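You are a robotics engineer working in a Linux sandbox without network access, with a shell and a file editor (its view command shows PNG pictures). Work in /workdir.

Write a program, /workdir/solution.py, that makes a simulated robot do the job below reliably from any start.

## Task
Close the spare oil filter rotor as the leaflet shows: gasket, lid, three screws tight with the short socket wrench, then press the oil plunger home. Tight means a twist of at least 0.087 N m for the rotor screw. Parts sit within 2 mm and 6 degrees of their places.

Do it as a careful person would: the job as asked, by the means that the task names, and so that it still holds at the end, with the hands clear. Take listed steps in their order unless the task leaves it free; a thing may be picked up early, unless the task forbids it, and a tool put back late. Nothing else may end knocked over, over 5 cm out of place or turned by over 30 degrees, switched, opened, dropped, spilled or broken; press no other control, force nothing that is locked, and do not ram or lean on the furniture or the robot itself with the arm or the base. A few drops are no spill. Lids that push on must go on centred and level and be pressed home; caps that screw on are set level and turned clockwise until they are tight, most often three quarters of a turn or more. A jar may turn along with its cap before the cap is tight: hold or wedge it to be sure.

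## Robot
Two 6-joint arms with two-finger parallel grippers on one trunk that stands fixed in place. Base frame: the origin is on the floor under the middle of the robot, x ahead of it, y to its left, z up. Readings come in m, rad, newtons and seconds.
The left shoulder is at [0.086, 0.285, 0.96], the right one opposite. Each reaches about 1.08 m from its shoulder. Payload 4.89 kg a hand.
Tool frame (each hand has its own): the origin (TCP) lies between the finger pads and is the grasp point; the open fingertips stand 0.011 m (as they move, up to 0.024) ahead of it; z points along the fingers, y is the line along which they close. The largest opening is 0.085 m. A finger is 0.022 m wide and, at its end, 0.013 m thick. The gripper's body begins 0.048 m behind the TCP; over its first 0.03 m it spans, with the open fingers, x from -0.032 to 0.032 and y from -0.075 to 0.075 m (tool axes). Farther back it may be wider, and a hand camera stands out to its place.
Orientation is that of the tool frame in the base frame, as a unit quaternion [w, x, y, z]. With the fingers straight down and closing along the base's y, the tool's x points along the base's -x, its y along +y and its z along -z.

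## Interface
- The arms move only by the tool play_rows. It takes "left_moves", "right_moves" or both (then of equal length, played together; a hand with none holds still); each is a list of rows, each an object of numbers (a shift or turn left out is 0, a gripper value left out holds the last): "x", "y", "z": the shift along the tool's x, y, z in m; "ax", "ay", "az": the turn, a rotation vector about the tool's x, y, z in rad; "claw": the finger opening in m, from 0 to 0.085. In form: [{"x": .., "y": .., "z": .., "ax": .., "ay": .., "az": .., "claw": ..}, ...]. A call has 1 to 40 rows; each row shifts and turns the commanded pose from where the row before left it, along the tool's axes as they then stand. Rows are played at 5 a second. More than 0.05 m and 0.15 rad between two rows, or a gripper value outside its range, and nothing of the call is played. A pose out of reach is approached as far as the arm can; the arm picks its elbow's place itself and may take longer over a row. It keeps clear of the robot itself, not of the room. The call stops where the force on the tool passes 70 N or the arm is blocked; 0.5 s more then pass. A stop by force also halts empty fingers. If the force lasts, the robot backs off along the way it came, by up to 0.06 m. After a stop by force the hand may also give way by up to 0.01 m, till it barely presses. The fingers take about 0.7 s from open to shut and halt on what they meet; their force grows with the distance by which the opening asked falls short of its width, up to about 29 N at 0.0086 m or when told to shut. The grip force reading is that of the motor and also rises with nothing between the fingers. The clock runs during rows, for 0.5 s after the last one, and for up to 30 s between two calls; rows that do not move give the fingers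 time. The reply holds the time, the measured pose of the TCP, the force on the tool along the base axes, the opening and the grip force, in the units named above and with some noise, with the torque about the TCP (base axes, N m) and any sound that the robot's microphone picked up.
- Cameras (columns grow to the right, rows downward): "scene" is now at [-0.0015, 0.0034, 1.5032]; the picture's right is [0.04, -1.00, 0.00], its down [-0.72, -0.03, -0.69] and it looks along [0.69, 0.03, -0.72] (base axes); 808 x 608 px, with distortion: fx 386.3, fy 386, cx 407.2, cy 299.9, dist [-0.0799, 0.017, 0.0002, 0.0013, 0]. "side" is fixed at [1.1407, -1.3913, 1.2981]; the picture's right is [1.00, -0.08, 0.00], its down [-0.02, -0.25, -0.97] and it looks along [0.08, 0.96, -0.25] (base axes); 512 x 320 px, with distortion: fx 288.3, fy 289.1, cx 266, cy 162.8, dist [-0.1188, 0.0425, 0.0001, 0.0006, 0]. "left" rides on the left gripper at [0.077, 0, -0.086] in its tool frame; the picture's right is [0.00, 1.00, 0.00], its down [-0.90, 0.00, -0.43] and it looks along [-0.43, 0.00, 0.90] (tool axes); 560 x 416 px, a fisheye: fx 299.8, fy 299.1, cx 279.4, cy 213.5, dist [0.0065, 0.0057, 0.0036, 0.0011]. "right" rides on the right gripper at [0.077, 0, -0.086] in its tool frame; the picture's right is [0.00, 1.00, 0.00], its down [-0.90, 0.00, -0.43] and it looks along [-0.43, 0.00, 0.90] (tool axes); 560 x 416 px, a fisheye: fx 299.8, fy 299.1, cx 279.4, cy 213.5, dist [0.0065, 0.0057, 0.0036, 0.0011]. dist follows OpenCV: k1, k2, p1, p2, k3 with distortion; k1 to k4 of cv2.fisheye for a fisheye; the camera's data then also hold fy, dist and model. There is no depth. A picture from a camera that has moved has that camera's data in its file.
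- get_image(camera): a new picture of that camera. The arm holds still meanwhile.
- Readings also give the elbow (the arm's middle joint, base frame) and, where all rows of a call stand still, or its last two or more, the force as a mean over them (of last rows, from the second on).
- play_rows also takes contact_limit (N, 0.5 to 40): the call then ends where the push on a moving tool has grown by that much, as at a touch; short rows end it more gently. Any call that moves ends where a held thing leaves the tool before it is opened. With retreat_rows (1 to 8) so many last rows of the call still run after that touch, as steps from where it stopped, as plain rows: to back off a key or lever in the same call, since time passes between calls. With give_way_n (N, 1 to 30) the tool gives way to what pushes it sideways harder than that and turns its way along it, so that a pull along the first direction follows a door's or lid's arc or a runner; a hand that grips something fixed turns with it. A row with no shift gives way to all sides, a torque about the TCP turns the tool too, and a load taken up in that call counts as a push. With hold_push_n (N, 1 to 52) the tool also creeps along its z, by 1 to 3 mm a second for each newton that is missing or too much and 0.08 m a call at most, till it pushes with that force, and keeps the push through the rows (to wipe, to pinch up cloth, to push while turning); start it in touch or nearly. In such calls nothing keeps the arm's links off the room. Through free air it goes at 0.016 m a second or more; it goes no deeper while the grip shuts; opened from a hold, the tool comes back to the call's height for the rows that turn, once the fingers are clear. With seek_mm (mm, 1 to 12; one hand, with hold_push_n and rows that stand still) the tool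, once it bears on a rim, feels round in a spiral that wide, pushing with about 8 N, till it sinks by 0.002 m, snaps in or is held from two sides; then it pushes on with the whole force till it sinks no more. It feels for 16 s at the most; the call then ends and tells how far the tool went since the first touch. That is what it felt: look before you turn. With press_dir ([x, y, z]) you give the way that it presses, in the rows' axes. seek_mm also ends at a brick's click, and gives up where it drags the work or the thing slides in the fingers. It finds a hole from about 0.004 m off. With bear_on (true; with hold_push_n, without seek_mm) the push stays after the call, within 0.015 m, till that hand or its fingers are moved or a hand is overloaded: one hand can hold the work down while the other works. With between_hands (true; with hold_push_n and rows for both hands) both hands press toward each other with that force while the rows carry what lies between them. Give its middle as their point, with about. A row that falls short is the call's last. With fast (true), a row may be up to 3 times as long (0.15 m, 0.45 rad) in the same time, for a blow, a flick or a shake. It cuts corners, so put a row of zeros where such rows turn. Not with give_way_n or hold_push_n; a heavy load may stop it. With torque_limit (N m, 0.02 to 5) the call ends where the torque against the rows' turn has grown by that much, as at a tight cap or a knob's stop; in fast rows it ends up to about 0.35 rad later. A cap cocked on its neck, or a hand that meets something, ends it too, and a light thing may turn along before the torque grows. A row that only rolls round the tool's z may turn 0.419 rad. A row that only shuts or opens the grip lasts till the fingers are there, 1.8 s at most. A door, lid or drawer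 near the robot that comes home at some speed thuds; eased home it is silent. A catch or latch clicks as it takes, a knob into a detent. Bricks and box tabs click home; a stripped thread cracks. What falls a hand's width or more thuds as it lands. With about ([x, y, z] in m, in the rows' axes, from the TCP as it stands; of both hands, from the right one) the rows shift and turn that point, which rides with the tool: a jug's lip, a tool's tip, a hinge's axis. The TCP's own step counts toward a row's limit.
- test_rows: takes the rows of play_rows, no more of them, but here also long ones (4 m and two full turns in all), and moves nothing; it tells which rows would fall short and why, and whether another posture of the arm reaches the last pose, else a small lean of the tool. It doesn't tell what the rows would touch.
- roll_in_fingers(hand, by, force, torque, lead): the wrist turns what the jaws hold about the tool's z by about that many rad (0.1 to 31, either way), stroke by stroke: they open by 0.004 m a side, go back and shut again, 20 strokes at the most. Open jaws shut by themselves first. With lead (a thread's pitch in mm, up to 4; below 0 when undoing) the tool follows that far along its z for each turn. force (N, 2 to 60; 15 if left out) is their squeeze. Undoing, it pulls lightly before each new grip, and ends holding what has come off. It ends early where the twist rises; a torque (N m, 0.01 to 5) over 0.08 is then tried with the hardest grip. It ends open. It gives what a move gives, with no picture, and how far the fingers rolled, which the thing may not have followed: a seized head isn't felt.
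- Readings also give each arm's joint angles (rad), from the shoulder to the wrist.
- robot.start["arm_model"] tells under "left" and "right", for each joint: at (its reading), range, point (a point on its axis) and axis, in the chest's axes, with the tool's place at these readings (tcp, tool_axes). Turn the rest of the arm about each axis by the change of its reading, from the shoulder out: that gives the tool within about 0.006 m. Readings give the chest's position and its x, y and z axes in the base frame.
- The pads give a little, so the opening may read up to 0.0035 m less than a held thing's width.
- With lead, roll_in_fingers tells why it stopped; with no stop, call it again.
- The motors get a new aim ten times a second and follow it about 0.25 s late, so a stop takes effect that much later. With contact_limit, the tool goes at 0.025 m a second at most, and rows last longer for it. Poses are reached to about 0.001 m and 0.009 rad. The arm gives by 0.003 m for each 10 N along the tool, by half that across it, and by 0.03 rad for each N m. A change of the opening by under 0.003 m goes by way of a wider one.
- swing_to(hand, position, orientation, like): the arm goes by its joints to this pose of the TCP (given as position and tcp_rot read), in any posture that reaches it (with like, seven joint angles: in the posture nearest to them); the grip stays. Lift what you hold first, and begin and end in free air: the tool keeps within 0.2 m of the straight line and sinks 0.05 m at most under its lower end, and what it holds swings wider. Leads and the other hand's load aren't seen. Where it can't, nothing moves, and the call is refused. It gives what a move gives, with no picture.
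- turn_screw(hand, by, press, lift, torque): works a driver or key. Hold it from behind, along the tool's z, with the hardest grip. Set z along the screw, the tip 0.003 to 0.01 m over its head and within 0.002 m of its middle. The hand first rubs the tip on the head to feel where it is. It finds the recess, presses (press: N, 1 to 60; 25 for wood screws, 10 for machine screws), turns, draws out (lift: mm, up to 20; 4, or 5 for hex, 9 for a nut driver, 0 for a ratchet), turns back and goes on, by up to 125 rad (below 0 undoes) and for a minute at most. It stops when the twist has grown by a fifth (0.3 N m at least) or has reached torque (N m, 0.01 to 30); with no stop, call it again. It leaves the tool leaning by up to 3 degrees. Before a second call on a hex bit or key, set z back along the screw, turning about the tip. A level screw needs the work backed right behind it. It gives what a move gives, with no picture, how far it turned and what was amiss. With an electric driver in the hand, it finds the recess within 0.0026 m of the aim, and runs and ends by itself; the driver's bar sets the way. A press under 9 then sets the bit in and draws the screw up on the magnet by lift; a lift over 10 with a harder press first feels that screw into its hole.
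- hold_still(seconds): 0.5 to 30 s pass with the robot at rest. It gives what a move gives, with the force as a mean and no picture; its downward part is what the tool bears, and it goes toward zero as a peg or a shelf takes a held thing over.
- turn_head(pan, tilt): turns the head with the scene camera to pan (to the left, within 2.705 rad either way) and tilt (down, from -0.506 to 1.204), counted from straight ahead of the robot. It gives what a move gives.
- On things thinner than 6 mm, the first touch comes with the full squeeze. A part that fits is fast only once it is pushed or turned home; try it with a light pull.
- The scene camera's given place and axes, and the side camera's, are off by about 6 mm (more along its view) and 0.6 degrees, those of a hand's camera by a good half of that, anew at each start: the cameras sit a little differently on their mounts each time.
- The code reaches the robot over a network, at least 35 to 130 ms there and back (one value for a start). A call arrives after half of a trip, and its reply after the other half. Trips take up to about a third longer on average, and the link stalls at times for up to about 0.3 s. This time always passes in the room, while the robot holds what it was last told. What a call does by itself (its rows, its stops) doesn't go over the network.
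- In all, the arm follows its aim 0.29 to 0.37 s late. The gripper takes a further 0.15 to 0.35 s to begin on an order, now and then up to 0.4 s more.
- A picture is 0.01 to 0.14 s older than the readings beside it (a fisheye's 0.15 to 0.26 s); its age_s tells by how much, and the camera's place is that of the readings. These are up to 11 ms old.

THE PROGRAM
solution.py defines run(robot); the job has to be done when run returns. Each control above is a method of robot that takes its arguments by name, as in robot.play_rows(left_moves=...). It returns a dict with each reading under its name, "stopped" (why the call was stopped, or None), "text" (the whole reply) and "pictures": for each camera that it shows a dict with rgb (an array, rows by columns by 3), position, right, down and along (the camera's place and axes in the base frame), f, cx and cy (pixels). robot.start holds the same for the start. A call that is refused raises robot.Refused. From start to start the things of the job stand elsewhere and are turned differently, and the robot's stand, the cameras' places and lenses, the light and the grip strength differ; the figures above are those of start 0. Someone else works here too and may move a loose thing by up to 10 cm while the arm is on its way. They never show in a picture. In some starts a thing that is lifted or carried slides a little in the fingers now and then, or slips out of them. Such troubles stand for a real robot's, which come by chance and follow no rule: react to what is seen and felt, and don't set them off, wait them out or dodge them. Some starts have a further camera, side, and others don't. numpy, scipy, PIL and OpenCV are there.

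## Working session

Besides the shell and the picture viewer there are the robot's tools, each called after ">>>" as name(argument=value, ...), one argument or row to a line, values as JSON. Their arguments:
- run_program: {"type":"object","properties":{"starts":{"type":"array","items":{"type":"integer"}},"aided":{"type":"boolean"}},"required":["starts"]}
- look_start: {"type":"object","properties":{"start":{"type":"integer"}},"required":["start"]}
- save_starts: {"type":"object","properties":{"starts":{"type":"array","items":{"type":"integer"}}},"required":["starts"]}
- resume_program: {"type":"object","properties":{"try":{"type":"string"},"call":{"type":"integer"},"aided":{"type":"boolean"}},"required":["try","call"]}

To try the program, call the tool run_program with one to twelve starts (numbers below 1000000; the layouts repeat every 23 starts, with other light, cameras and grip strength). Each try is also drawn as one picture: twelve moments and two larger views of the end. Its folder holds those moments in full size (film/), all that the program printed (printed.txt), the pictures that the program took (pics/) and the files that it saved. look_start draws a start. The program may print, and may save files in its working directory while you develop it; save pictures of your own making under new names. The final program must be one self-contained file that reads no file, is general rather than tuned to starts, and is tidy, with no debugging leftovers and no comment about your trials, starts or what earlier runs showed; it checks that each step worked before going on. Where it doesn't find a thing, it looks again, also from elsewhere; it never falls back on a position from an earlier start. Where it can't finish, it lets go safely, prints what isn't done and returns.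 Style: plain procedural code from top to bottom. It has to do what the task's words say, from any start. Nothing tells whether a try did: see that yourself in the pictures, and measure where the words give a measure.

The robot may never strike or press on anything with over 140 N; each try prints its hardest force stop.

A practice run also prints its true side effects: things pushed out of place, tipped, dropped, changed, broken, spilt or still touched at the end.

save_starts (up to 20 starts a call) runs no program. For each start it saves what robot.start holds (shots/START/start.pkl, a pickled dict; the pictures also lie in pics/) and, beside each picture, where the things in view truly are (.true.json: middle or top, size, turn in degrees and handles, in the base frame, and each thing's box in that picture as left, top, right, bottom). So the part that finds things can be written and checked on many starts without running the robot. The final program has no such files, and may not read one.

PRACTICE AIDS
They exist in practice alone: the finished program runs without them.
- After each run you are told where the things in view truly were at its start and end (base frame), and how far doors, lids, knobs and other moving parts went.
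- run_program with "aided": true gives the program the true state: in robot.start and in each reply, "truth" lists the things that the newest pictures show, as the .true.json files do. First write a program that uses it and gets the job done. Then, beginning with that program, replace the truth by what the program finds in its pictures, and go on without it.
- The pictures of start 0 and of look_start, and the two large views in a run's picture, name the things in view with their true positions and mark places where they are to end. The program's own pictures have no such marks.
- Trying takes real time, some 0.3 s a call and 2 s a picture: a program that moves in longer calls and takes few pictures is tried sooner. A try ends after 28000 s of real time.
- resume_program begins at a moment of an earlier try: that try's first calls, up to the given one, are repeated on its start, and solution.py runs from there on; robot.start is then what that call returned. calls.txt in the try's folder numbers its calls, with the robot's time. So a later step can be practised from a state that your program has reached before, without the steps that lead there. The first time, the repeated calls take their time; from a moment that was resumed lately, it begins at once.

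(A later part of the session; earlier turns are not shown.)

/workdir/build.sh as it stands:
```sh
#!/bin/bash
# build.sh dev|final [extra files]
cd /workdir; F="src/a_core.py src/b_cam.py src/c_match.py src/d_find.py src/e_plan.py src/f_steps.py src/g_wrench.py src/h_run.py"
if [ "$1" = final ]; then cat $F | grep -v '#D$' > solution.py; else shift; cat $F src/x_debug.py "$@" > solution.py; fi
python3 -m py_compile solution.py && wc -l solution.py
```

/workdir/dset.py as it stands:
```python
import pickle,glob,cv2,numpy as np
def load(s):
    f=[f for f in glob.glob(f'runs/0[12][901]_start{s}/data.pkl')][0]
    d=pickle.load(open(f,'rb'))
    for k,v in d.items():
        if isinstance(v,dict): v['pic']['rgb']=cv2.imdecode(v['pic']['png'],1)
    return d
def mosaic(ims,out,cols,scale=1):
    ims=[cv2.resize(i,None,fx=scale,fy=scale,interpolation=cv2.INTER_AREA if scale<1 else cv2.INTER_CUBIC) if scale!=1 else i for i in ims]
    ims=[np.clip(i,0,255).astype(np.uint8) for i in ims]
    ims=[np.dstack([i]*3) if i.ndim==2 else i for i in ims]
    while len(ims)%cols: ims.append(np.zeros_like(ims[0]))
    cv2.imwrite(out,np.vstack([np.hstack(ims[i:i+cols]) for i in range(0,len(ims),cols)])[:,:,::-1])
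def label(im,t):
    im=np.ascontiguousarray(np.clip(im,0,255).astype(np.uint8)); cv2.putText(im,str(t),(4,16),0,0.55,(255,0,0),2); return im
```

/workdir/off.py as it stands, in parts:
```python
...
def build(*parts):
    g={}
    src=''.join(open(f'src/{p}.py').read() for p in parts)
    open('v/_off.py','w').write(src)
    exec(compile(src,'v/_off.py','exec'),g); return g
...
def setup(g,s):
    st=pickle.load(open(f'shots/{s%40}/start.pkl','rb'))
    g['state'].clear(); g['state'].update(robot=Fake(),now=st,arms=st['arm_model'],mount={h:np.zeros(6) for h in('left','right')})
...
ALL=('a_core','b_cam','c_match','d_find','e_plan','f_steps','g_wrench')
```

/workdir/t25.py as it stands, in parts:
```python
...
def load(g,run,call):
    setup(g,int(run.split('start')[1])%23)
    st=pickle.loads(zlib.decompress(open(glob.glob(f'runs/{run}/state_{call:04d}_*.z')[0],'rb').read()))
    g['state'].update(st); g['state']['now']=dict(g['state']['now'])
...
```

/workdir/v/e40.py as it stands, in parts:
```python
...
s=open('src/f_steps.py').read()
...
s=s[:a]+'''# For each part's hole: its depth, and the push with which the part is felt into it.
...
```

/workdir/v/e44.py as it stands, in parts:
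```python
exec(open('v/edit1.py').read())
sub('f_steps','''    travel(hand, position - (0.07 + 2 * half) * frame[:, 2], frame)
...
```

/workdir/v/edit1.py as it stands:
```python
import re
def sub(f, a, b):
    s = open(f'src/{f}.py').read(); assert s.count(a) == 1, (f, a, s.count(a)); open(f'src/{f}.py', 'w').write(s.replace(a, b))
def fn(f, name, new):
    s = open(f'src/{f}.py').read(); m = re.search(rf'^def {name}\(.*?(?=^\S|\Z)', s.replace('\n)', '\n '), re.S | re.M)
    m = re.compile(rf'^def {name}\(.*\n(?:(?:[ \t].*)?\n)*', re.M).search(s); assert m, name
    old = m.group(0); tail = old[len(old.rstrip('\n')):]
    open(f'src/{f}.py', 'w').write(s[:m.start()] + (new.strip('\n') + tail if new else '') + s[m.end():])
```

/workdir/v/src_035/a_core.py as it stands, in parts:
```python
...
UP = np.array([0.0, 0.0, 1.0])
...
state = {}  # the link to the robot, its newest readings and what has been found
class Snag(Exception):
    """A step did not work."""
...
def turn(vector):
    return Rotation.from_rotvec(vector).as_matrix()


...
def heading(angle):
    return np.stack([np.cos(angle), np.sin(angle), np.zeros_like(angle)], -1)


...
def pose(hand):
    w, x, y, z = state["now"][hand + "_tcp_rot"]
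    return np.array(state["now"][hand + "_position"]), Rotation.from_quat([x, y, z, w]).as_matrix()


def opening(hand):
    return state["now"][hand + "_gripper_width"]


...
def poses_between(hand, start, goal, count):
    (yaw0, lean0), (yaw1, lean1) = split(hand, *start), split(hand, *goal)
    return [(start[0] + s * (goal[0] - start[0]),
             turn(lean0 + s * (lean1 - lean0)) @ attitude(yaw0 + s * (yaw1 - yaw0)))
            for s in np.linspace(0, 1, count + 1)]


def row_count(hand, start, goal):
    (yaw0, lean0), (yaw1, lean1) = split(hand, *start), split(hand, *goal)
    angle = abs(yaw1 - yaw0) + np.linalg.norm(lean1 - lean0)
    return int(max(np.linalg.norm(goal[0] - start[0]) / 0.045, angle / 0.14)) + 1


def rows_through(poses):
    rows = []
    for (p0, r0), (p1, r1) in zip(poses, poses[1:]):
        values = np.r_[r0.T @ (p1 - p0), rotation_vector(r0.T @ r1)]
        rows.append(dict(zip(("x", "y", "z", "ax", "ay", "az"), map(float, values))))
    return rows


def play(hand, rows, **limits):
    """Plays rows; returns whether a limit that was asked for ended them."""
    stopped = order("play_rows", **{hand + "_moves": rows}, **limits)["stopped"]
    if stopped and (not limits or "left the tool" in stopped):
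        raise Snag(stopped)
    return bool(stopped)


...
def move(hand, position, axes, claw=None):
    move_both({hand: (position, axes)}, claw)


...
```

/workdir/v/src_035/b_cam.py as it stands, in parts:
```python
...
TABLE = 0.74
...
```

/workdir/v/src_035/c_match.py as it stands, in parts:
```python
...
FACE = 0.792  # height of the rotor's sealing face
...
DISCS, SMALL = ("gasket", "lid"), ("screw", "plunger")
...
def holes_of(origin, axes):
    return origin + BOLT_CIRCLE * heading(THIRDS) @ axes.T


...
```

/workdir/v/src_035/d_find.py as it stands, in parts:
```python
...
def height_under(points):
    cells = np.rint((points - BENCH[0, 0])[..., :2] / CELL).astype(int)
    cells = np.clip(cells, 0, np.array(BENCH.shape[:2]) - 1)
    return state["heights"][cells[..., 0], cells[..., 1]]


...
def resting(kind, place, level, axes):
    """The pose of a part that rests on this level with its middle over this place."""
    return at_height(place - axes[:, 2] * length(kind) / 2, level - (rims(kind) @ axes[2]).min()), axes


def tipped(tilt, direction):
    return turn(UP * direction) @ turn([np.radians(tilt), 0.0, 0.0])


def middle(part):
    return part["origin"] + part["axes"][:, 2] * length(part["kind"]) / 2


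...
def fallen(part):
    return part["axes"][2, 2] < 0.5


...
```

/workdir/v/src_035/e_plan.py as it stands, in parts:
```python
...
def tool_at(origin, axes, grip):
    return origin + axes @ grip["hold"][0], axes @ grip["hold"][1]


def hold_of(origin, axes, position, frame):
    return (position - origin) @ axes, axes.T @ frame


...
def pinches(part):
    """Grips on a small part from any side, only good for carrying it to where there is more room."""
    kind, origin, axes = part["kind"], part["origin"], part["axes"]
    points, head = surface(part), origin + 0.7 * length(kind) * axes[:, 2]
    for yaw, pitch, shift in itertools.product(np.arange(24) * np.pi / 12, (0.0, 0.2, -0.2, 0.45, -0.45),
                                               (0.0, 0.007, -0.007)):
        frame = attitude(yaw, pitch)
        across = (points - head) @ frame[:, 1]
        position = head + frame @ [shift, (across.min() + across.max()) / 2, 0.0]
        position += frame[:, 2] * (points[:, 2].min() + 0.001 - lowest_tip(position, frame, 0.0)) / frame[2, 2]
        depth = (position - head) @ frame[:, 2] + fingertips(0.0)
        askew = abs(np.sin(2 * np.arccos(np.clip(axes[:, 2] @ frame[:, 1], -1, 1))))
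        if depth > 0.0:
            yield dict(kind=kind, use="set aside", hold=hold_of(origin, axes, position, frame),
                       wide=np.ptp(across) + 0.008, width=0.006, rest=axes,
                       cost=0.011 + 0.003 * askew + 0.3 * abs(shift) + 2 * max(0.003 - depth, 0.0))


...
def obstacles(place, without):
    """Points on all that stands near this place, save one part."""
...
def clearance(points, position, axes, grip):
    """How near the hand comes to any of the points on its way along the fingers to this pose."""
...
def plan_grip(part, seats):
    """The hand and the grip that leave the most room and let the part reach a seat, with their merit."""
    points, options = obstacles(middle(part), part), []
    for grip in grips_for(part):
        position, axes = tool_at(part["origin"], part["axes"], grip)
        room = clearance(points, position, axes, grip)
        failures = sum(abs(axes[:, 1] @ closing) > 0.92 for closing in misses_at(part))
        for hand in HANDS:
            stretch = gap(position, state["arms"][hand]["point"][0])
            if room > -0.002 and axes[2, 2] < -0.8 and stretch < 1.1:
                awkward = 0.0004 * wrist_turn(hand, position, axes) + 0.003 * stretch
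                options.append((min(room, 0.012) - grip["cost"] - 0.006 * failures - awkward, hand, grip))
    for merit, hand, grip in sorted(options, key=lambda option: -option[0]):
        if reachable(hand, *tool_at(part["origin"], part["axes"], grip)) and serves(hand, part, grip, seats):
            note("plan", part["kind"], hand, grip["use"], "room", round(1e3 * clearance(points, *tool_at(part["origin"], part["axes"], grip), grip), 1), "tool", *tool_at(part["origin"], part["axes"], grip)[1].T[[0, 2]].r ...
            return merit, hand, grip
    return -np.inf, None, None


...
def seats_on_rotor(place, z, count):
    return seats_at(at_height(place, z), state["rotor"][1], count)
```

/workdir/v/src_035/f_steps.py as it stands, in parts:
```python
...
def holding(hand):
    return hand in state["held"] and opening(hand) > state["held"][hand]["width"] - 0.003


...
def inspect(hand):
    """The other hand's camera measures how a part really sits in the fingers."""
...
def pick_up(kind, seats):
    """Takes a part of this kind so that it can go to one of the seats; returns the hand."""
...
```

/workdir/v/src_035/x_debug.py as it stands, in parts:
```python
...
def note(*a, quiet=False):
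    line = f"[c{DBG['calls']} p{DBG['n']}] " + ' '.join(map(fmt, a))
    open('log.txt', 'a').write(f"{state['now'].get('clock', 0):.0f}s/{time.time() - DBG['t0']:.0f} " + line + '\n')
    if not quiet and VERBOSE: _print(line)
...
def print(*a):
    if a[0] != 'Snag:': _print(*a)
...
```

View /workdir/v/out.png

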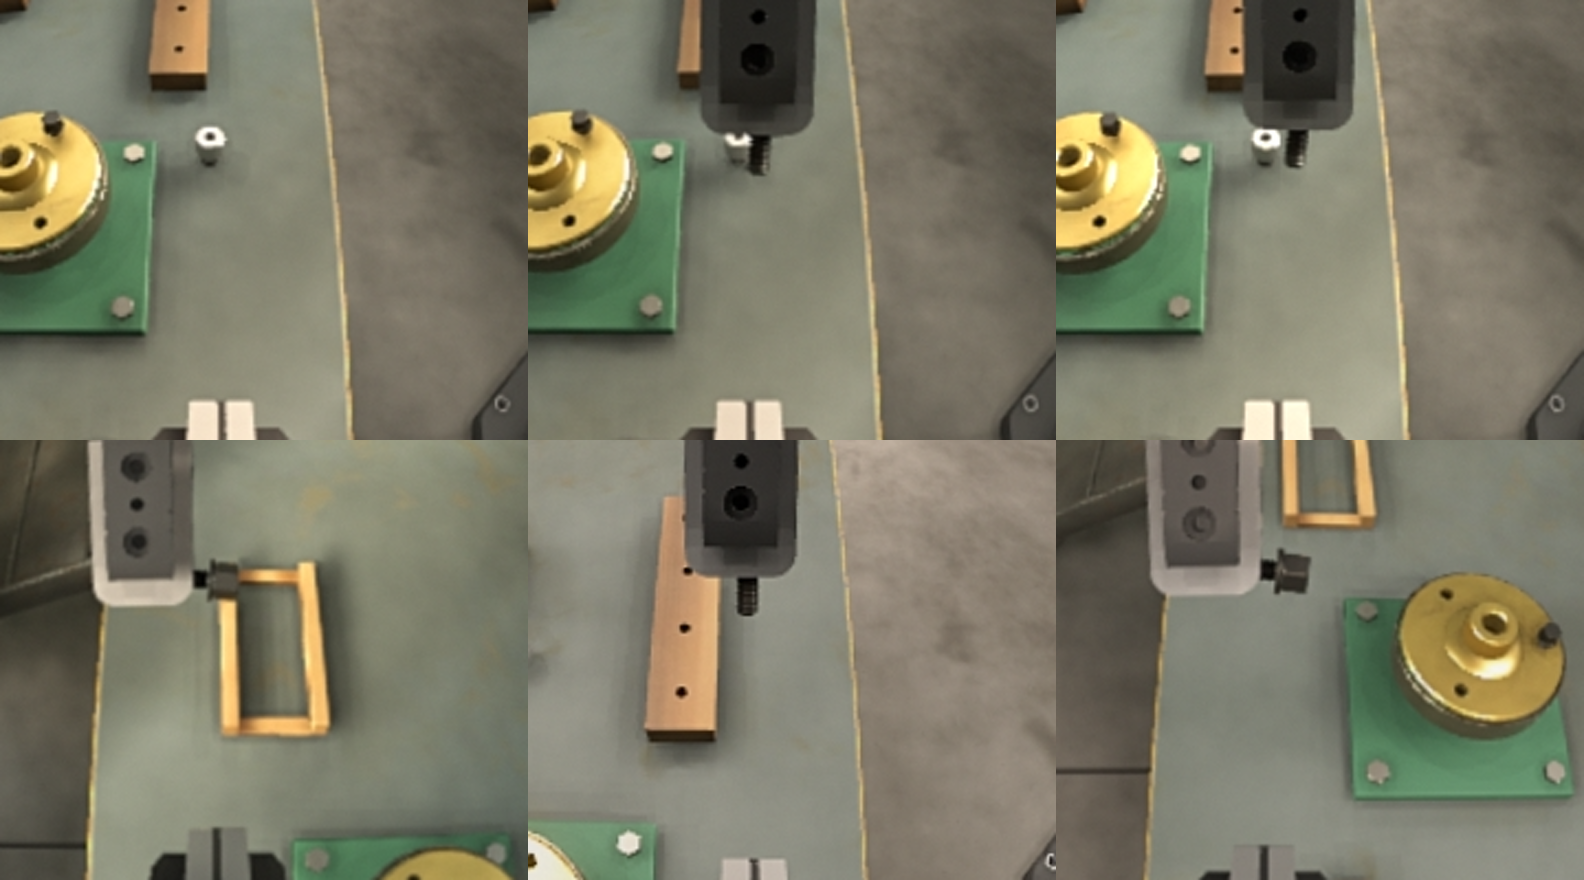

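```bash
cd /workdir; cat > t35.py <<'EOF'
# coverage with room: screw lying anywhere within 10 cm of its place
from off import *
import sys,collections,multiprocessing as mp
g=build(*ALL,'h_run')
for n in ('note','check','snapshot','dump'): g[n]=lambda *a,**k: None
globals().update({k:v for k,v in g.items() if not k.startswith('__')})
ST={**pickle.load(open('v/study0.pkl','rb')),**pickle.load(open('v/study1.pkl','rb'))}
def one(s):
    rng=np.random.default_rng(s); setup(g,s); state.update(ST[s],held={},misses=[])
    state['parts']=[p for p in state['parts'] if p['kind'] not in DISCS]
    screws=[p for p in state['parts'] if p['kind']=='screw']; allp=list(state['parts']); out=[]
    for k in range(24):
        sc=screws[k%3]; pos=middle(sc)+heading(rng.random()*7)*rng.uniform(0.03,0.1); pose_=tipped(rng.choice([71,100]),rng.random()*7)
        if (height_under(pos+0.009*heading(np.arange(8)*0.78))>TABLE).any(): continue
        o,A=resting('screw',pos,TABLE,pose_); part=dict(kind='screw',origin=o,axes=A)
        state['parts']=[p for p in allp if p is not sc]+[part]
        m,h,grip=plan_grip(part,[seats_on_rotor(hole,FACE,24) for hole in holes_of(*state['rotor'])])
        room=clearance(obstacles(middle(part),part),*tool_at(o,A,grip),grip) if grip else -1
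        w=[p for p in allp if p['kind']=='wrench'][0]
        out.append((grip['use'] if grip else 'none',room,s,(pos-w['origin'])[:2].round(3).tolist(),(pos-state['rotor'][0])[:2].round(3).tolist()))
    return out
if __name__=='__main__':
    with mp.Pool(2) as p: R=sum(p.map(one,range(23),1),[])
    print(len(R),collections.Counter(r[0] for r in R),'room<1:',sum(r[1]<0.001 for r in R),'room<3:',sum(r[1]<0.003 for r in R))
    for r in R:
        if r[1]<0.001: print(r[0],round(r[1]*1e3,1),r[2],'w',r[3],'r',r[4])
EOF
time python3 t35.py
```

```text
363 Counter({'pass on': 213, 'set aside': 136, 'none': 14}) room<1: 45 room<3: 66
none -1000.0 0 w [-0.009, -0.053] r [0.055, -0.253]
pass on -0.3 0 w [-0.077, 0.023] r [-0.013, -0.177]
none -1000.0 1 w [-0.041, -0.086] r [0.024, -0.286]
pass on 0.5 2 w [-0.043, 0.111] r [0.022, -0.089]
pass on 0.9 2 w [0.016, 0.09] r [0.081, -0.11]
none -1000.0 3 w [-0.026, 0.033] r [0.038, -0.167]
pass on -1.2 3 w [-0.061, -0.012] r [0.003, -0.212]
set aside -2.0 3 w [0.008, 0.057] r [0.072, -0.143]
set aside -1.9 3 w [0.023, -0.054] r [0.087, -0.254]
pass on 0.6 3 w [-0.001, 0.103] r [0.063, -0.097]
none -1000.0 4 w [0.001, 0.061] r [0.065, -0.139]
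set aside 0.3 5 w [-0.019, -0.066] r [0.045, -0.266]
pass on -0.7 5 w [-0.044, 0.115] r [0.02, -0.085]
pass on -0.5 5 w [-0.158, 0.14] r [-0.094, -0.06]
pass on -1.5 6 w [-0.13, 0.125] r [-0.065, -0.075]
set aside -1.9 6 w [0.058, 0.063] r [0.122, -0.136]
set aside -1.0 6 w [-0.131, 0.168] r [-0.066, -0.032]
pass on -1.3 7 w [-0.14, 0.224] r [-0.075, 0.024]
none -1000.0 8 w [-0.036, 0.135] r [0.029, -0.065]
set aside 1.0 8 w [-0.036, 0.115] r [0.028, -0.085]
set aside 1.0 10 w [-0.045, 0.088] r [0.018, -0.112]
set aside -1.1 10 w [-0.054, 0.125] r [0.009, -0.075]
none -1000.0 10 w [0.047, 0.045] r [0.111, -0.155]
none -1000.0 12 w [-0.013, 0.039] r [0.051, -0.161]
none -1000.0 12 w [0.005, 0.037] r [0.069, -0.163]
pass on -1.9 13 w [-0.179, 0.225] r [-0.114, 0.025]
pass on -0.4 14 w [-0.089, 0.119] r [-0.024, -0.082]
none -1000.0 14 w [-0.02, -0.047] r [0.045, -0.248]
none -1000.0 15 w [0.009, 0.062] r [0.074, -0.138]
set aside -1.8 15 w [-0.117, 0.131] r [-0.052, -0.069]
none -1000.0 16 w [0.024, 0.037] r [0.088, -0.164]
none -1000.0 16 w [0.001, 0.055] r [0.065, -0.145]
set aside -1.5 17 w [-0.023, 0.045] r [0.041, -0.155]
set aside -1.0 17 w [-0.017, 0.058] r [0.048, -0.142]
set aside -1.7 17 w [-0.007, 0.066] r [0.057, -0.134]
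pass on -1.8 17 w [-0.05, -0.08] r [0.014, -0.28]
set aside 0.3 18 w [-0.148, -0.057] r [-0.084, -0.257]
set aside -1.9 18 w [-0.16, -0.069] r [-0.096, -0.269]
none -1000.0 20 w [0.012, 0.042] r [0.077, -0.158]
set aside -1.7 21 w [-0.043, -0.016] r [0.021, -0.216]
pass on -1.6 21 w [0.074, -0.056] r [0.138, -0.256]
set aside -0.1 21 w [-0.049, 0.023] r [0.015, -0.177]
set aside -0.4 21 w [0.013, -0.047] r [0.077, -0.247]
set aside -1.8 21 w [-0.043, 0.082] r [0.022, -0.118]
none -1000.0 21 w [0.008, -0.037] r [0.072, -0.237]
real	2m1.968s
user	3m57.307s
sys	0m2.323s
```

```bash
cd /workdir; cp src/e_plan.py v/e_plan_keep.py; python3 - <<'EOF'
exec(open('v/edit1.py').read())
sub('e_plan','(0.0, 0.2, -0.2, 0.45, -0.45),','(0.0, 0.2, -0.2, 0.45, -0.45, 0.75, -0.75),')
sub('e_plan','axes[2, 2] < -0.8 and','axes[2, 2] < -0.7 and')
EOF
time python3 t35.py; sed 's/state\[.parts.\]=\[p for p in allp if p is not sc\]+\[part\]/state["parts"]=[p for p in allp if p is not sc and p["kind"]!="wrench"]+[part]/' t35.py > t35b.py; cp src/e_plan.py v/e_plan_steep.py; cp v/e_plan_keep.py src/e_plan.py; python3 t35b.py
```

```text
363 Counter({'pass on': 213, 'set aside': 143, 'none': 7}) room<1: 31 room<3: 53
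pass on -0.3 0 w [-0.077, 0.023] r [-0.013, -0.177]
none -1000.0 1 w [-0.041, -0.086] r [0.024, -0.286]
pass on 0.5 2 w [-0.043, 0.111] r [0.022, -0.089]
pass on 0.9 2 w [0.016, 0.09] r [0.081, -0.11]
set aside 0.2 3 w [-0.026, 0.033] r [0.038, -0.167]
pass on -1.2 3 w [-0.061, -0.012] r [0.003, -0.212]
pass on 0.6 3 w [-0.001, 0.103] r [0.063, -0.097]
pass on -0.7 5 w [-0.044, 0.115] r [0.02, -0.085]
pass on -0.5 5 w [-0.158, 0.14] r [-0.094, -0.06]
pass on -1.5 6 w [-0.13, 0.125] r [-0.065, -0.075]
set aside -1.2 6 w [0.058, 0.063] r [0.122, -0.136]
set aside -1.0 6 w [-0.131, 0.168] r [-0.066, -0.032]
pass on -1.3 7 w [-0.14, 0.224] r [-0.075, 0.024]
none -1000.0 8 w [-0.036, 0.135] r [0.029, -0.065]
set aside 1.0 8 w [-0.036, 0.115] r [0.028, -0.085]
set aside 1.0 10 w [-0.045, 0.088] r [0.018, -0.112]
set aside -1.1 10 w [-0.054, 0.125] r [0.009, -0.075]
none -1000.0 12 w [-0.013, 0.039] r [0.051, -0.161]
none -1000.0 12 w [0.005, 0.037] r [0.069, -0.163]
pass on -1.9 13 w [-0.179, 0.225] r [-0.114, 0.025]
pass on -0.4 14 w [-0.089, 0.119] r [-0.024, -0.082]
set aside -1.8 15 w [-0.117, 0.131] r [-0.052, -0.069]
none -1000.0 16 w [0.024, 0.037] r [0.088, -0.164]
pass on -1.8 17 w [-0.05, -0.08] r [0.014, -0.28]
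set aside 0.3 18 w [-0.148, -0.057] r [-0.084, -0.257]
set aside -1.9 18 w [-0.16, -0.069] r [-0.096, -0.269]
none -1000.0 20 w [0.012, 0.042] r [0.077, -0.158]
pass on -1.6 21 w [0.074, -0.056] r [0.138, -0.256]
set aside -0.1 21 w [-0.049, 0.023] r [0.015, -0.177]
set aside -1.8 21 w [-0.043, 0.082] r [0.022, -0.118]
none -1000.0 21 w [0.008, -0.037] r [0.072, -0.237]
363 Counter({'pass on': 256, 'set aside': 105, 'none': 2}) room<1: 17 room<3: 33
pass on -0.3 0 w [-0.077, 0.023] r [-0.013, -0.177]
none -1000.0 1 w [-0.041, -0.086] r [0.024, -0.286]
pass on -2.0 4 w [0.001, 0.061] r [0.065, -0.139]
pass on -0.5 5 w [-0.158, 0.14] r [-0.094, -0.06]
pass on -1.5 6 w [-0.13, 0.125] r [-0.065, -0.075]
set aside -1.0 6 w [-0.131, 0.168] r [-0.066, -0.032]
pass on -1.3 7 w [-0.14, 0.224] r [-0.075, 0.024]
none -1000.0 8 w [-0.036, 0.135] r [0.029, -0.065]
set aside 1.0 8 w [-0.036, 0.115] r [0.028, -0.085]
set aside -1.1 10 w [-0.054, 0.125] r [0.009, -0.075]
pass on -1.9 13 w [-0.179, 0.225] r [-0.114, 0.025]
pass on -0.4 14 w [-0.089, 0.119] r [-0.024, -0.082]
set aside -1.8 15 w [-0.117, 0.131] r [-0.052, -0.069]
pass on 0.3 16 w [0.024, 0.037] r [0.088, -0.164]
set aside 0.3 18 w [-0.148, -0.057] r [-0.084, -0.257]
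set aside -1.9 18 w [-0.16, -0.069] r [-0.096, -0.269]
set aside -2.0 21 w [-0.043, 0.082] r [0.022, -0.118]
real	2m7.310s
user	4m7.876s
sys	0m2.546s
```

```bash
cd /workdir; grep -h "sound" runs/*/log.txt | sed 's/.*sound //' | sort | uniq -c; grep -h " torque .* True" runs/035*/log.txt | awk '{print $5}' | sort -n | tr '\n' ' '; echo; for r in runs/035*; do grep " torque \|stroke.*True" $r/log.txt | awk '{if ($4=="torque") printf "%s ", $5; else printf "| "}'; echo; done; grep -h "stroke.*True" runs/035*/log.txt | awk '{print $6}' | cut -d, -f3 | tr '\n' ' '
```

```text
      1 ['heard: pop']
     29 ['heard: snap']
     67 ['heard: thud']
      1 ['heard: thud, thud']
      3 ['heard: thud, thud, thud']
0.21 0.22 0.22 0.25 0.25 0.26 0.27 0.27 0.28 0.29 0.29 0.31 0.31 0.32 0.32 0.32 0.32 0.32 0.33 0.33 0.34 0.34 0.36 0.36 0.36 0.37 0.37 0.37 0.37 0.38 0.39 0.39 0.41 0.42 0.45 0.46 
| 0.15 0.17 0.23 0.31 0.36 | | 0.17 0.22 0.32 | | 0.16 0.24 0.26 0.34 | 
| 0.12 0.18 0.25 0.37 | | 0.18 0.25 0.29 | | 0.19 0.24 0.28 0.46 | 
| 0.13 0.14 0.2 0.24 0.39 | | 0.21 0.26 | | 0.2 0.25 0.25 0.41 | 
| 0.12 0.22 0.23 0.29 | | 0.16 0.18 0.22 0.34 | | 0.13 0.23 0.25 0.31 | 
| 0.17 0.21 0.26 0.3 0.37 | | 0.18 0.19 0.26 0.32 | | 0.17 0.25 0.27 0.37 | 
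| 0.18 0.2 0.25 | | 0.13 0.23 0.23 0.35 0.39 | | 0.17 0.19 0.37 | 
| 0.15 0.24 0.25 | | 0.15 0.21 0.22 0.27 | | 0.2 0.23 0.27 0.32 | 
| 0.15 0.22 | | 0.18 0.21 0.26 0.3 0.38 | | 0.2 0.2 0.31 | 
| 0.11 0.17 0.25 0.28 0.36 | | 0.18 0.22 0.25 0.32 | | 0.17 0.19 0.26 0.33 | 
| 0.14 0.21 0.36 | | 0.13 0.22 0.27 | | 0.19 0.18 0.24 0.29 0.45 | 
| 0.14 0.22 | | 0.14 0.23 0.25 0.32 | | 0.16 0.21 0.25 0.28 | 
| 0.14 0.21 | | 0.17 0.21 0.27 0.33 | | 0.2 0.19 0.28 0.28 0.42 | 
-10.42] -10.72] -11.12] -10.94] -11.13] -11.34] -10.75] -10.75] -10.95] -11.6] -11.6] -11.71] -11.29] -11.29] -11.69] -9.83] -10.03] -10.13] -11.2] -11.31] -11.6] -11.07] -11.49] -11.46] -11.93] -11.73] -11.93] -11.08] -10.57] -10.88] -11.67] -11.88] -11.97] -10.65] -10.75] -11.15] 
```

```bash
cd /workdir; cat > v/e45.py <<'EOF'
exec(open('v/edit1.py').read())
sub('e_plan','''    for yaw, pitch, shift in itertools.product(np.arange(24) * np.pi / 12, (0.0, 0.2, -0.2, 0.45, -0.45),
                                               (0.0, 0.007, -0.007)):
''','''    pitches = (0.0, 0.2, -0.2, 0.45, -0.45, 0.6, -0.75)
    for yaw, pitch, shift in itertools.product(np.arange(24) * np.pi / 12, pitches, (0.0, 0.007, -0.007)):
''')
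sub('e_plan','axes[2, 2] < -0.8 and','axes[2, 2] < -0.7 and')
sub('e_plan','''                       cost=0.011 + 0.003 * askew + 0.3 * abs(shift) + 2 * max(0.003 - depth, 0.0))''',
'''                       cost=0.011 + 0.003 * (askew + pitch ** 2) + 0.3 * abs(shift) + 2 * max(0.003 - depth, 0.0))''')
EOF
python3 v/e45.py
cat > src/x_e6.py <<'EOF'


import sys
LIMIT = 2600
BUDGET = dict(gasket=2, lid=2, screw=2, plunger=1, wrench=1)
_move_both = move_both
def move_both(goals, claw=None):
    callers = [f.name for f in traceback.extract_stack()]
    for hand, goal in goals.items():
        grip = state['held'].get(hand)
        if not grip or grip['use'] != 'fit' or not BUDGET[grip['kind']] or 'travel' not in callers or 'set_aside' in callers: continue
        count = row_count(hand, pose(hand), goal)
        if np.linalg.norm(goal[0] - pose(hand)[0]) < 0.015 or RNG.random() > (0.6 if len(goals) == 2 else 0.25): continue
        BUDGET[grip['kind']] -= 1
        rows = rows_through(poses_between(hand, pose(hand), goal, count)) + [{}, {}, {}]
        k = int(RNG.integers(0, count)); rows = rows[:k + 3]; rows[k]['claw'] = min(grip['width'] + 0.011, 0.085)
        try: play(hand, rows)
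        except Snag: pass
        play(hand, [{}] * 3); play(hand, [{'claw': 0.0}])
        note('INJECT', grip['kind'], 'at', pose(hand)[0], 'row', k, 'of', count, 'opening', opening(hand))
        if not holding(hand): raise Snag('injected slip')
    _move_both(goals, claw)
_grips_for = grips_for
def grips_for(part):
    steep = MODE['steep'] and part['kind'] == 'screw' and fallen(part) and 'stray' not in part and 'set_aside' not in [f.name for f in traceback.extract_stack()]
    for grip in _grips_for(part):
        if not steep or grip['use'] == 'set aside' and tool_at(part['origin'], part['axes'], grip)[1][2, 2] > -0.85: yield grip
_grasp = grasp
def grasp(hand, part, grip):
    if part['kind'] == 'wrench' and MODE['handle']:
        MODE['handle'] = False; BUDGET['wrench'] = 0
        odd = dict(grip, hold=(grip['hold'][0] + [0.033 * RNG.choice([-1, 1]), 0, 0.052], turn([RNG.uniform(-0.3, 0.3), 0, 0]) @ grip['hold'][1]))
        p, R = tool_at(part['origin'], part['axes'], odd); p = part['origin'] + part['axes'] @ [odd['hold'][0][0], 0, 0.121] - 0.012 * R[:, 2]
        odd['hold'] = hold_of(part['origin'], part['axes'], p, R)
        move(hand, p - 0.05 * R[:, 2], R); ok = _grasp(hand, part, odd); note('INJECT handle', ok)
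        if ok:
            move(hand, pose(hand)[0] + 0.07 * UP, pose(hand)[1]); state['held'][hand] = dict(grip)
        return ok
    ok = _grasp(hand, part, grip)
    if ok and grip['use'] == 'set aside': MODE['steep'] = False
    return ok
def tighten_screws():
    inspect(pick_up('wrench', []))
STEPS = tuple((tighten_screws, w) if s.__name__ == 'tighten_screws' else (s, w) for s, w in STEPS)
_run2 = run
def run(robot):
    global RNG, MODE
    RNG = np.random.default_rng(int(robot.start['pictures']['scene']['rgb'].sum()) % 100000)
    MODE = dict(handle=RNG.random() < 0.5, steep=RNG.random() < 0.5)
    _run2(robot)
EOF
./build.sh dev src/x_e6.py; rm -rf v/src_036; cp -r src v/src_036
```

```text
1876 solution.py
```

>>> run_program(
  starts=[90,91,92,93,94,95,96,97,98,99,41,42],
  aided=true,
)

```text
start 90: the program ran to its end; ended at 1596 s after 947 calls; force stops 0; side effects: of screw3 on the floor; picture: runs/036_start90/film.png
truly, at the start (base frame, m): rotor gasket middle [0.675, 0.18, 0.753], turned -65.0 degrees; rotor lid middle [0.794, 0.183, 0.752], turned -16.0 degrees; rotor screw middle [0.757, -0.096, 0.748], turned -160.0 degrees; rotor screw middle [0.715, -0.072, 0.748], turned 178.0 degrees; rotor screw middle [0.823, -0.256, 0.748], turned 135.0 degrees; oil plunger middle [0.817, -0.09, 0.751], turned -126.0 degrees; short socket wrench middle [0.8, -0.18, 0.807], turned 0.0 degrees; clogged air filter middle [0.79, -0.405, 0.775], turned -90.0 degrees; wing nut middle [0.735, -0.57, 0.851], turned -90.0 degrees; air cleaner cover middle [0.735, -0.57, 0.814], turned -90.0 degrees
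truly, at the end (base frame, m): rotor gasket middle [0.735, 0.02, 0.793], turned 30.0 degrees; rotor lid middle [0.735, 0.02, 0.8], turned 30.0 degrees; rotor screw middle [0.763, 0.02, 0.8], turned -135.0 degrees; rotor screw middle [0.721, -0.004, 0.8], turned -59.0 degrees; oil plunger middle [0.829, -0.095, 0.747], turned -114.0 degrees; wing nut middle [0.735, -0.57, 0.851], turned -90.0 degrees; short socket wrench middle [0.8, -0.18, 0.807], turned 0.0 degrees; air cleaner cover middle [0.735, -0.57, 0.814], turned -90.0 degrees; oil filter leaflet middle [0.976, 0.02, 0.873], turned -90.0 degrees; clogged air filter middle [0.79, -0.405, 0.775], turned -90.0 degrees; air cleaner leaflet middle [0.976, -0.57, 0.873], turned -90.0 degrees; red scrap tray middle [0.735, -0.755, 0.756], turned -90.0 degrees
QUIT lost screw
8 snags

start 91: the program ran to its end; ended at 2601 s after 1446 calls; force stops 0; side effects: none; picture: runs/036_start91/film.png
truly, at the start (base frame, m): rotor gasket middle [0.675, 0.08, 0.753], turned -65.0 degrees; rotor lid middle [0.795, 0.156, 0.752], turned -167.0 degrees; rotor screw middle [0.623, -0.083, 0.748], turned 29.0 degrees; rotor screw middle [0.769, -0.382, 0.748], turned -166.0 degrees; oil plunger middle [0.647, -0.359, 0.751], turned 21.0 degrees; short socket wrench middle [0.8, -0.28, 0.807], turned 0.0 degrees; clogged air filter middle [0.79, -0.505, 0.775], turned -90.0 degrees; wing nut middle [0.735, -0.67, 0.851], turned -90.0 degrees
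truly, at the end (base frame, m): rotor gasket middle [0.735, -0.08, 0.793], turned 30.0 degrees; rotor lid middle [0.735, -0.079, 0.8], turned 150.0 degrees; rotor screw middle [0.763, -0.08, 0.8], turned 16.0 degrees; rotor screw middle [0.721, -0.104, 0.8], turned 135.0 degrees; rotor screw middle [0.721, -0.056, 0.8], turned 118.0 degrees; oil plunger middle [0.647, -0.359, 0.751], turned 21.0 degrees; short socket wrench middle [0.824, 0.034, 0.747], turned 50.0 degrees; oil filter leaflet middle [0.98, -0.081, 0.873], turned -91.0 degrees; clogged air filter middle [0.79, -0.505, 0.775], turned -90.0 degrees; wing nut middle [0.735, -0.67, 0.851], turned -90.0 degrees; air cleaner cover middle [0.735, -0.67, 0.814], turned -90.0 degrees
QUIT time
8 snags

start 92: the program ran to its end; ended at 331 s after 200 calls; force stops 0; side effects: of lid on the floor; picture: runs/036_start92/film.png
truly, at the start (base frame, m): rotor gasket middle [0.675, 0.23, 0.753], turned -65.0 degrees; rotor lid middle [0.83, 0.254, 0.752], turned -74.0 degrees; rotor screw middle [0.613, 0.144, 0.748], turned -158.0 degrees; rotor screw middle [0.764, -0.12, 0.748], turned 34.0 degrees; rotor screw middle [0.627, 0.026, 0.748], turned 7.0 degrees; oil plunger middle [0.747, -0.076, 0.751], turned -95.0 degrees; short socket wrench middle [0.8, -0.13, 0.807], turned 0.0 degrees
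truly, at the end (base frame, m): rotor gasket middle [0.735, 0.07, 0.793], turned 30.0 degrees; rotor lid middle [0.519, 0.095, 0.012], turned -38.0 degrees; rotor screw middle [0.613, 0.144, 0.748], turned -158.0 degrees; rotor screw middle [0.764, -0.12, 0.748], turned 34.0 degrees; rotor screw middle [0.627, 0.026, 0.748], turned 7.0 degrees; oil plunger middle [0.747, -0.076, 0.751], turned -95.0 degrees; short socket wrench middle [0.8, -0.13, 0.807], turned 0.0 degrees; wing nut middle [0.735, -0.52, 0.851], turned -90.0 degrees; air cleaner cover middle [0.735, -0.52, 0.814], turned -90.0 degrees; oil filter leaflet middle [0.957, -0.039, 0.873], turned -94.0 degrees; clogged air filter middle [0.79, -0.355, 0.775], turned -90.0 degrees; red scrap tray middle [0.735, -0.705, 0.756], turned -90.0 degrees; air cleaner leaflet middle [0.976, -0.52, 0.873], turned -90.0 degrees
QUIT lost lid
2 snags

start 93: the program ran to its end; ended at 1858 s after 967 calls; force stops 0; side effects: none; picture: runs/036_start93/film.png
truly, at the start (base frame, m): rotor gasket middle [0.725, 0.23, 0.753], turned -65.0 degrees; rotor lid middle [0.837, 0.197, 0.752], turned 107.0 degrees; rotor screw middle [0.722, -0.229, 0.748], turned -81.0 degrees; rotor screw middle [0.674, 0.038, 0.748], turned 143.0 degrees; rotor screw middle [0.674, 0.155, 0.748], turned -30.0 degrees; oil plunger middle [0.802, -0.216, 0.751], turned -108.0 degrees; short socket wrench middle [0.85, -0.13, 0.807], turned 0.0 degrees; clogged air filter middle [0.84, -0.355, 0.775], turned -90.0 degrees; wing nut middle [0.785, -0.52, 0.851], turned -90.0 degrees; air cleaner cover middle [0.785, -0.52, 0.814], turned -90.0 degrees
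truly, at the end (base frame, m): rotor gasket middle [0.785, 0.07, 0.793], turned 28.0 degrees; rotor lid middle [0.785, 0.07, 0.8], turned 150.0 degrees; rotor screw middle [0.771, 0.094, 0.8], turned 29.0 degrees; rotor screw middle [0.811, 0.068, 0.8], turned 115.0 degrees; rotor screw middle [0.771, 0.045, 0.8], turned 2.0 degrees; oil plunger middle [0.802, -0.216, 0.751], turned -108.0 degrees; wing nut middle [0.785, -0.52, 0.851], turned -90.0 degrees; air cleaner cover middle [0.785, -0.52, 0.814], turned -90.0 degrees; clogged air filter middle [0.84, -0.355, 0.775], turned -90.0 degrees; red scrap tray middle [0.785, -0.705, 0.756], turned -90.0 degrees; air cleaner leaflet middle [1.026, -0.52, 0.873], turned -90.0 degrees
Not done: tightening the screws, putting the wrench back, pressing the plunger home
18 snags

start 94: the program ran to its end; ended at 2600 s after 1444 calls; force stops 0; side effects: none; picture: runs/036_start94/film.png
truly, at the start (base frame, m): rotor gasket middle [0.675, 0.23, 0.753], turned -65.0 degrees; rotor lid middle [0.804, 0.284, 0.752], turned -92.0 degrees; rotor screw middle [0.672, 0.149, 0.748], turned -121.0 degrees; rotor screw middle [0.764, -0.13, 0.748], turned -147.0 degrees; oil plunger middle [0.717, -0.072, 0.751], turned 164.0 degrees; short socket wrench middle [0.8, -0.13, 0.807], turned 0.0 degrees; clogged air filter middle [0.79, -0.355, 0.775], turned -90.0 degrees; wing nut middle [0.735, -0.52, 0.851], turned -90.0 degrees; air cleaner cover middle [0.735, -0.52, 0.814], turned -90.0 degrees
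truly, at the end (base frame, m): rotor gasket middle [0.694, 0.193, 0.748], turned -39.0 degrees; rotor lid middle [0.804, 0.284, 0.752], turned -92.0 degrees; rotor screw middle [0.672, 0.149, 0.748], turned -121.0 degrees; rotor screw middle [0.84, 0.02, 0.748], turned 112.0 degrees; rotor screw middle [0.764, -0.13, 0.748], turned -147.0 degrees; oil plunger middle [0.717, -0.072, 0.751], turned 164.0 degrees; wing nut middle [0.735, -0.52, 0.851], turned -90.0 degrees; air cleaner cover middle [0.735, -0.52, 0.814], turned -90.0 degrees; clogged air filter middle [0.79, -0.355, 0.775], turned -90.0 degrees; air cleaner leaflet middle [0.976, -0.52, 0.873], turned -90.0 degrees; red scrap tray middle [0.735, -0.705, 0.756], turned -90.0 degrees; short socket wrench middle [0.8, -0.13, 0.807], turned 0.0 degrees
QUIT time
3 snags

start 95: the program ran to its end; ended at 258 s after 154 calls; force stops 0; side effects: none; picture: runs/036_start95/film.png
truly, at the start (base frame, m): rotor gasket middle [0.675, 0.13, 0.753], turned -65.0 degrees; rotor lid middle [0.801, 0.117, 0.752], turned -84.0 degrees; rotor screw middle [0.746, -0.147, 0.748], turned -56.0 degrees; rotor screw middle [0.731, -0.11, 0.748], turned 94.0 degrees; oil plunger middle [0.651, -0.025, 0.751], turned 24.0 degrees; short socket wrench middle [0.8, -0.23, 0.807], turned 0.0 degrees; clogged air filter middle [0.79, -0.455, 0.775], turned -90.0 degrees; wing nut middle [0.735, -0.62, 0.851], turned -90.0 degrees; air cleaner cover middle [0.735, -0.62, 0.814], turned -90.0 degrees; air cleaner leaflet middle [0.976, -0.62, 0.873], turned -90.0 degrees
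truly, at the end (base frame, m): rotor gasket middle [0.728, 0.021, 0.773], turned 14.0 degrees; rotor lid middle [0.801, 0.117, 0.752], turned -84.0 degrees; rotor screw middle [0.866, -0.197, 0.748], turned -129.0 degrees; rotor screw middle [0.746, -0.147, 0.748], turned -56.0 degrees; rotor screw middle [0.731, -0.11, 0.748], turned 94.0 degrees; oil plunger middle [0.651, -0.025, 0.751], turned 24.0 degrees; short socket wrench middle [0.8, -0.23, 0.807], turned 0.0 degrees; wing nut middle [0.735, -0.62, 0.851], turned -90.0 degrees; clogged air filter middle [0.79, -0.455, 0.775], turned -90.0 degrees; oil filter leaflet middle [0.966, 0.065, 0.873], turned -93.0 degrees; air cleaner cover middle [0.735, -0.62, 0.814], turned -90.0 degrees; air cleaner leaflet middle [0.976, -0.62, 0.873], turned -90.0 degrees
QUIT lost gasket
2 snags

start 96: the program ran to its end; ended at 1042 s after 641 calls; force stops 0; side effects: none; picture: runs/036_start96/film.png
truly, at the start (base frame, m): rotor gasket middle [0.675, 0.23, 0.753], turned -65.0 degrees; rotor lid middle [0.827, 0.225, 0.752], turned -158.0 degrees; rotor screw middle [0.638, 0.053, 0.748], turned -15.0 degrees; rotor screw middle [0.615, -0.197, 0.748], turned 36.0 degrees; oil plunger middle [0.759, -0.05, 0.751], turned 111.0 degrees; short socket wrench middle [0.8, -0.13, 0.807], turned 0.0 degrees; clogged air filter middle [0.79, -0.355, 0.775], turned -90.0 degrees; wing nut middle [0.735, -0.52, 0.851], turned -90.0 degrees; air cleaner cover middle [0.735, -0.52, 0.814], turned -90.0 degrees
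truly, at the end (base frame, m): rotor gasket middle [0.735, 0.07, 0.793], turned 29.0 degrees; rotor lid middle [0.735, 0.07, 0.8], turned 149.0 degrees; rotor screw middle [0.771, 0.044, 0.756], turned 51.0 degrees; rotor screw middle [0.694, 0.073, 0.753], turned -5.0 degrees; rotor screw middle [0.763, 0.07, 0.8], turned 14.0 degrees; oil plunger middle [0.759, -0.05, 0.751], turned 111.0 degrees; wing nut middle [0.735, -0.52, 0.851], turned -90.0 degrees; air cleaner cover middle [0.735, -0.52, 0.814], turned -90.0 degrees; clogged air filter middle [0.79, -0.355, 0.775], turned -90.0 degrees; short socket wrench middle [0.8, -0.13, 0.807], turned 0.0 degrees; red scrap tray middle [0.735, -0.705, 0.756], turned -90.0 degrees; air cleaner leaflet middle [0.976, -0.52, 0.873], turned -90.0 degrees
Not done: setting the screws in, tightening the screws, putting the wrench back, pressing the plunger home
11 snags

start 97: the program ran to its end; ended at 403 s after 241 calls; force stops 0; side effects: of lid on the floor; of lid was dropped, not set down; picture: runs/036_start97/film.png
truly, at the start (base frame, m): rotor gasket middle [0.675, 0.23, 0.753], turned -65.0 degrees; rotor lid middle [0.79, 0.198, 0.752], turned 78.0 degrees; rotor screw middle [0.72, -0.024, 0.748], turned 100.0 degrees; rotor screw middle [0.727, -0.217, 0.748], turned -37.0 degrees; rotor screw middle [0.647, 0.039, 0.748], turned 126.0 degrees; oil plunger middle [0.741, -0.063, 0.751], turned 47.0 degrees; short socket wrench middle [0.8, -0.13, 0.807], turned 0.0 degrees; clogged air filter middle [0.79, -0.355, 0.775], turned -90.0 degrees
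truly, at the end (base frame, m): rotor gasket middle [0.735, 0.07, 0.793], turned 151.0 degrees; rotor lid middle [0.436, 0.329, 0.012], turned 67.0 degrees; rotor screw middle [0.72, -0.024, 0.748], turned 100.0 degrees; rotor screw middle [0.727, -0.217, 0.748], turned -37.0 degrees; rotor screw middle [0.647, 0.039, 0.748], turned 126.0 degrees; oil plunger middle [0.741, -0.063, 0.751], turned 47.0 degrees; short socket wrench middle [0.8, -0.13, 0.807], turned 0.0 degrees; wing nut middle [0.735, -0.52, 0.851], turned -90.0 degrees; air cleaner cover middle [0.735, -0.52, 0.814], turned -90.0 degrees; oil filter leaflet middle [0.976, 0.07, 0.873], turned -90.0 degrees; clogged air filter middle [0.79, -0.355, 0.775], turned -90.0 degrees; red scrap tray middle [0.735, -0.705, 0.756], turned -90.0 degrees; air cleaner leaflet middle [0.976, -0.52, 0.873], turned -90.0 degrees
QUIT lost lid
3 snags

start 98: the program ran to its end; ended at 247 s after 161 calls; force stops 0; side effects: none; picture: runs/036_start98/film.png
truly, at the start (base frame, m): rotor gasket middle [0.675, 0.18, 0.753], turned -65.0 degrees; rotor lid middle [0.795, 0.184, 0.752], turned -147.0 degrees; rotor screw middle [0.626, 0.101, 0.748], turned 16.0 degrees; oil plunger middle [0.675, -0.008, 0.752], turned -142.0 degrees; short socket wrench middle [0.8, -0.18, 0.807], turned 0.0 degrees
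truly, at the end (base frame, m): rotor gasket middle [0.693, 0.172, 0.753], turned 30.0 degrees; rotor lid middle [0.691, 0.172, 0.764], turned -92.0 degrees; rotor screw middle [0.783, -0.076, 0.748], turned -13.0 degrees; rotor screw middle [0.626, 0.101, 0.748], turned 16.0 degrees; rotor screw middle [0.641, -0.045, 0.748], turned -133.0 degrees; oil plunger middle [0.675, -0.008, 0.752], turned -142.0 degrees; oil filter leaflet middle [0.976, 0.02, 0.873], turned -90.0 degrees; short socket wrench middle [0.8, -0.18, 0.807], turned 0.0 degrees; wing nut middle [0.735, -0.57, 0.851], turned -90.0 degrees; air cleaner cover middle [0.735, -0.57, 0.814], turned -90.0 degrees; clogged air filter middle [0.79, -0.405, 0.775], turned -90.0 degrees; air cleaner leaflet middle [0.976, -0.57, 0.873], turned -90.0 degrees; red scrap tray middle [0.735, -0.755, 0.756], turned -90.0 degrees
QUIT lost gasket
2 snags

start 99: the program ran to its end; ended at 2600 s after 1499 calls; force stops 0; side effects: none; picture: runs/036_start99/film.png
truly, at the start (base frame, m): rotor gasket middle [0.675, 0.08, 0.753], turned -65.0 degrees; rotor lid middle [0.813, 0.156, 0.752], turned -149.0 degrees; rotor screw middle [0.617, -0.036, 0.748], turned 2.0 degrees; rotor screw middle [0.706, -0.135, 0.756], turned 106.0 degrees; rotor screw middle [0.847, 0.043, 0.748], turned -51.0 degrees; oil plunger middle [0.651, -0.427, 0.751], turned -85.0 degrees; short socket wrench middle [0.8, -0.28, 0.807], turned 0.0 degrees
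truly, at the end (base frame, m): rotor gasket middle [0.735, -0.079, 0.793], turned 29.0 degrees; rotor lid middle [0.735, -0.08, 0.8], turned 30.0 degrees; rotor screw middle [0.721, -0.104, 0.8], turned 45.0 degrees; rotor screw middle [0.763, -0.08, 0.8], turned 75.0 degrees; rotor screw middle [0.721, -0.056, 0.8], turned -165.0 degrees; oil plunger middle [0.651, -0.427, 0.751], turned -85.0 degrees; short socket wrench middle [0.8, -0.218, 0.747], turned 95.0 degrees; oil filter leaflet middle [0.98, -0.079, 0.873], turned -89.0 degrees; clogged air filter middle [0.79, -0.505, 0.775], turned -90.0 degrees; wing nut middle [0.735, -0.67, 0.851], turned -90.0 degrees; air cleaner cover middle [0.735, -0.67, 0.814], turned -90.0 degrees
QUIT time
13 snags

start 41: the program ran to its end; ended at 2603 s after 1326 calls; force stops 0; side effects: none; picture: runs/036_start41/film.png
truly, at the start (base frame, m): rotor gasket middle [0.725, 0.18, 0.753], turned -65.0 degrees; rotor lid middle [0.83, 0.171, 0.752], turned -90.0 degrees; rotor screw middle [0.692, -0.248, 0.748], turned -49.0 degrees; rotor screw middle [0.69, -0.171, 0.748], turned -36.0 degrees; oil plunger middle [0.683, 0.067, 0.751], turned 111.0 degrees; short socket wrench middle [0.85, -0.18, 0.807], turned 0.0 degrees; clogged air filter middle [0.84, -0.405, 0.775], turned -90.0 degrees; wing nut middle [0.785, -0.57, 0.851], turned -90.0 degrees; air cleaner cover middle [0.785, -0.57, 0.814], turned -90.0 degrees
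truly, at the end (base frame, m): rotor gasket middle [0.784, 0.02, 0.793], turned 27.0 degrees; rotor lid middle [0.784, 0.02, 0.8], turned -94.0 degrees; rotor screw middle [0.766, -0.006, 0.8], turned -19.0 degrees; rotor screw middle [0.813, 0.02, 0.8], turned 45.0 degrees; rotor screw middle [0.771, 0.044, 0.8], turned -108.0 degrees; oil plunger middle [0.683, 0.067, 0.751], turned 111.0 degrees; short socket wrench middle [0.749, -0.048, 0.747], turned 74.0 degrees; oil filter leaflet middle [0.998, 0.102, 0.873], turned -85.0 degrees; clogged air filter middle [0.84, -0.405, 0.775], turned -90.0 degrees
QUIT time
17 snags

start 42: the program ran to its end; ended at 1102 s after 628 calls; force stops 0; side effects: none; picture: runs/036_start42/film.png
truly, at the start (base frame, m): rotor gasket middle [0.675, 0.23, 0.753], turned -65.0 degrees; rotor lid middle [0.8, 0.324, 0.752], turned 37.0 degrees; rotor screw middle [0.644, -0.195, 0.748], turned -86.0 degrees; rotor screw middle [0.78, 0.191, 0.748], turned 146.0 degrees; rotor screw middle [0.663, -0.003, 0.748], turned 119.0 degrees; oil plunger middle [0.643, 0.1, 0.751], turned -96.0 degrees; short socket wrench middle [0.8, -0.13, 0.807], turned 0.0 degrees; clogged air filter middle [0.79, -0.355, 0.775], turned -90.0 degrees; wing nut middle [0.735, -0.52, 0.851], turned -90.0 degrees; air cleaner cover middle [0.735, -0.52, 0.814], turned -90.0 degrees
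truly, at the end (base frame, m): rotor gasket middle [0.735, 0.07, 0.793], turned 30.0 degrees; rotor lid middle [0.735, 0.07, 0.8], turned 30.0 degrees; rotor screw middle [0.721, 0.046, 0.8], turned -90.0 degrees; rotor screw middle [0.721, 0.094, 0.8], turned 91.0 degrees; rotor screw middle [0.763, 0.07, 0.8], turned 74.0 degrees; oil plunger middle [0.643, 0.1, 0.751], turned -96.0 degrees; wing nut middle [0.735, -0.52, 0.851], turned -90.0 degrees; air cleaner cover middle [0.735, -0.52, 0.814], turned -90.0 degrees; clogged air filter middle [0.79, -0.355, 0.775], turned -90.0 degrees; red scrap tray middle [0.735, -0.705, 0.756], turned -90.0 degrees; air cleaner leaflet middle [0.976, -0.52, 0.873], turned -90.0 degrees
Not done: tightening the screws, putting the wrench back, pressing the plunger home
12 snags
```

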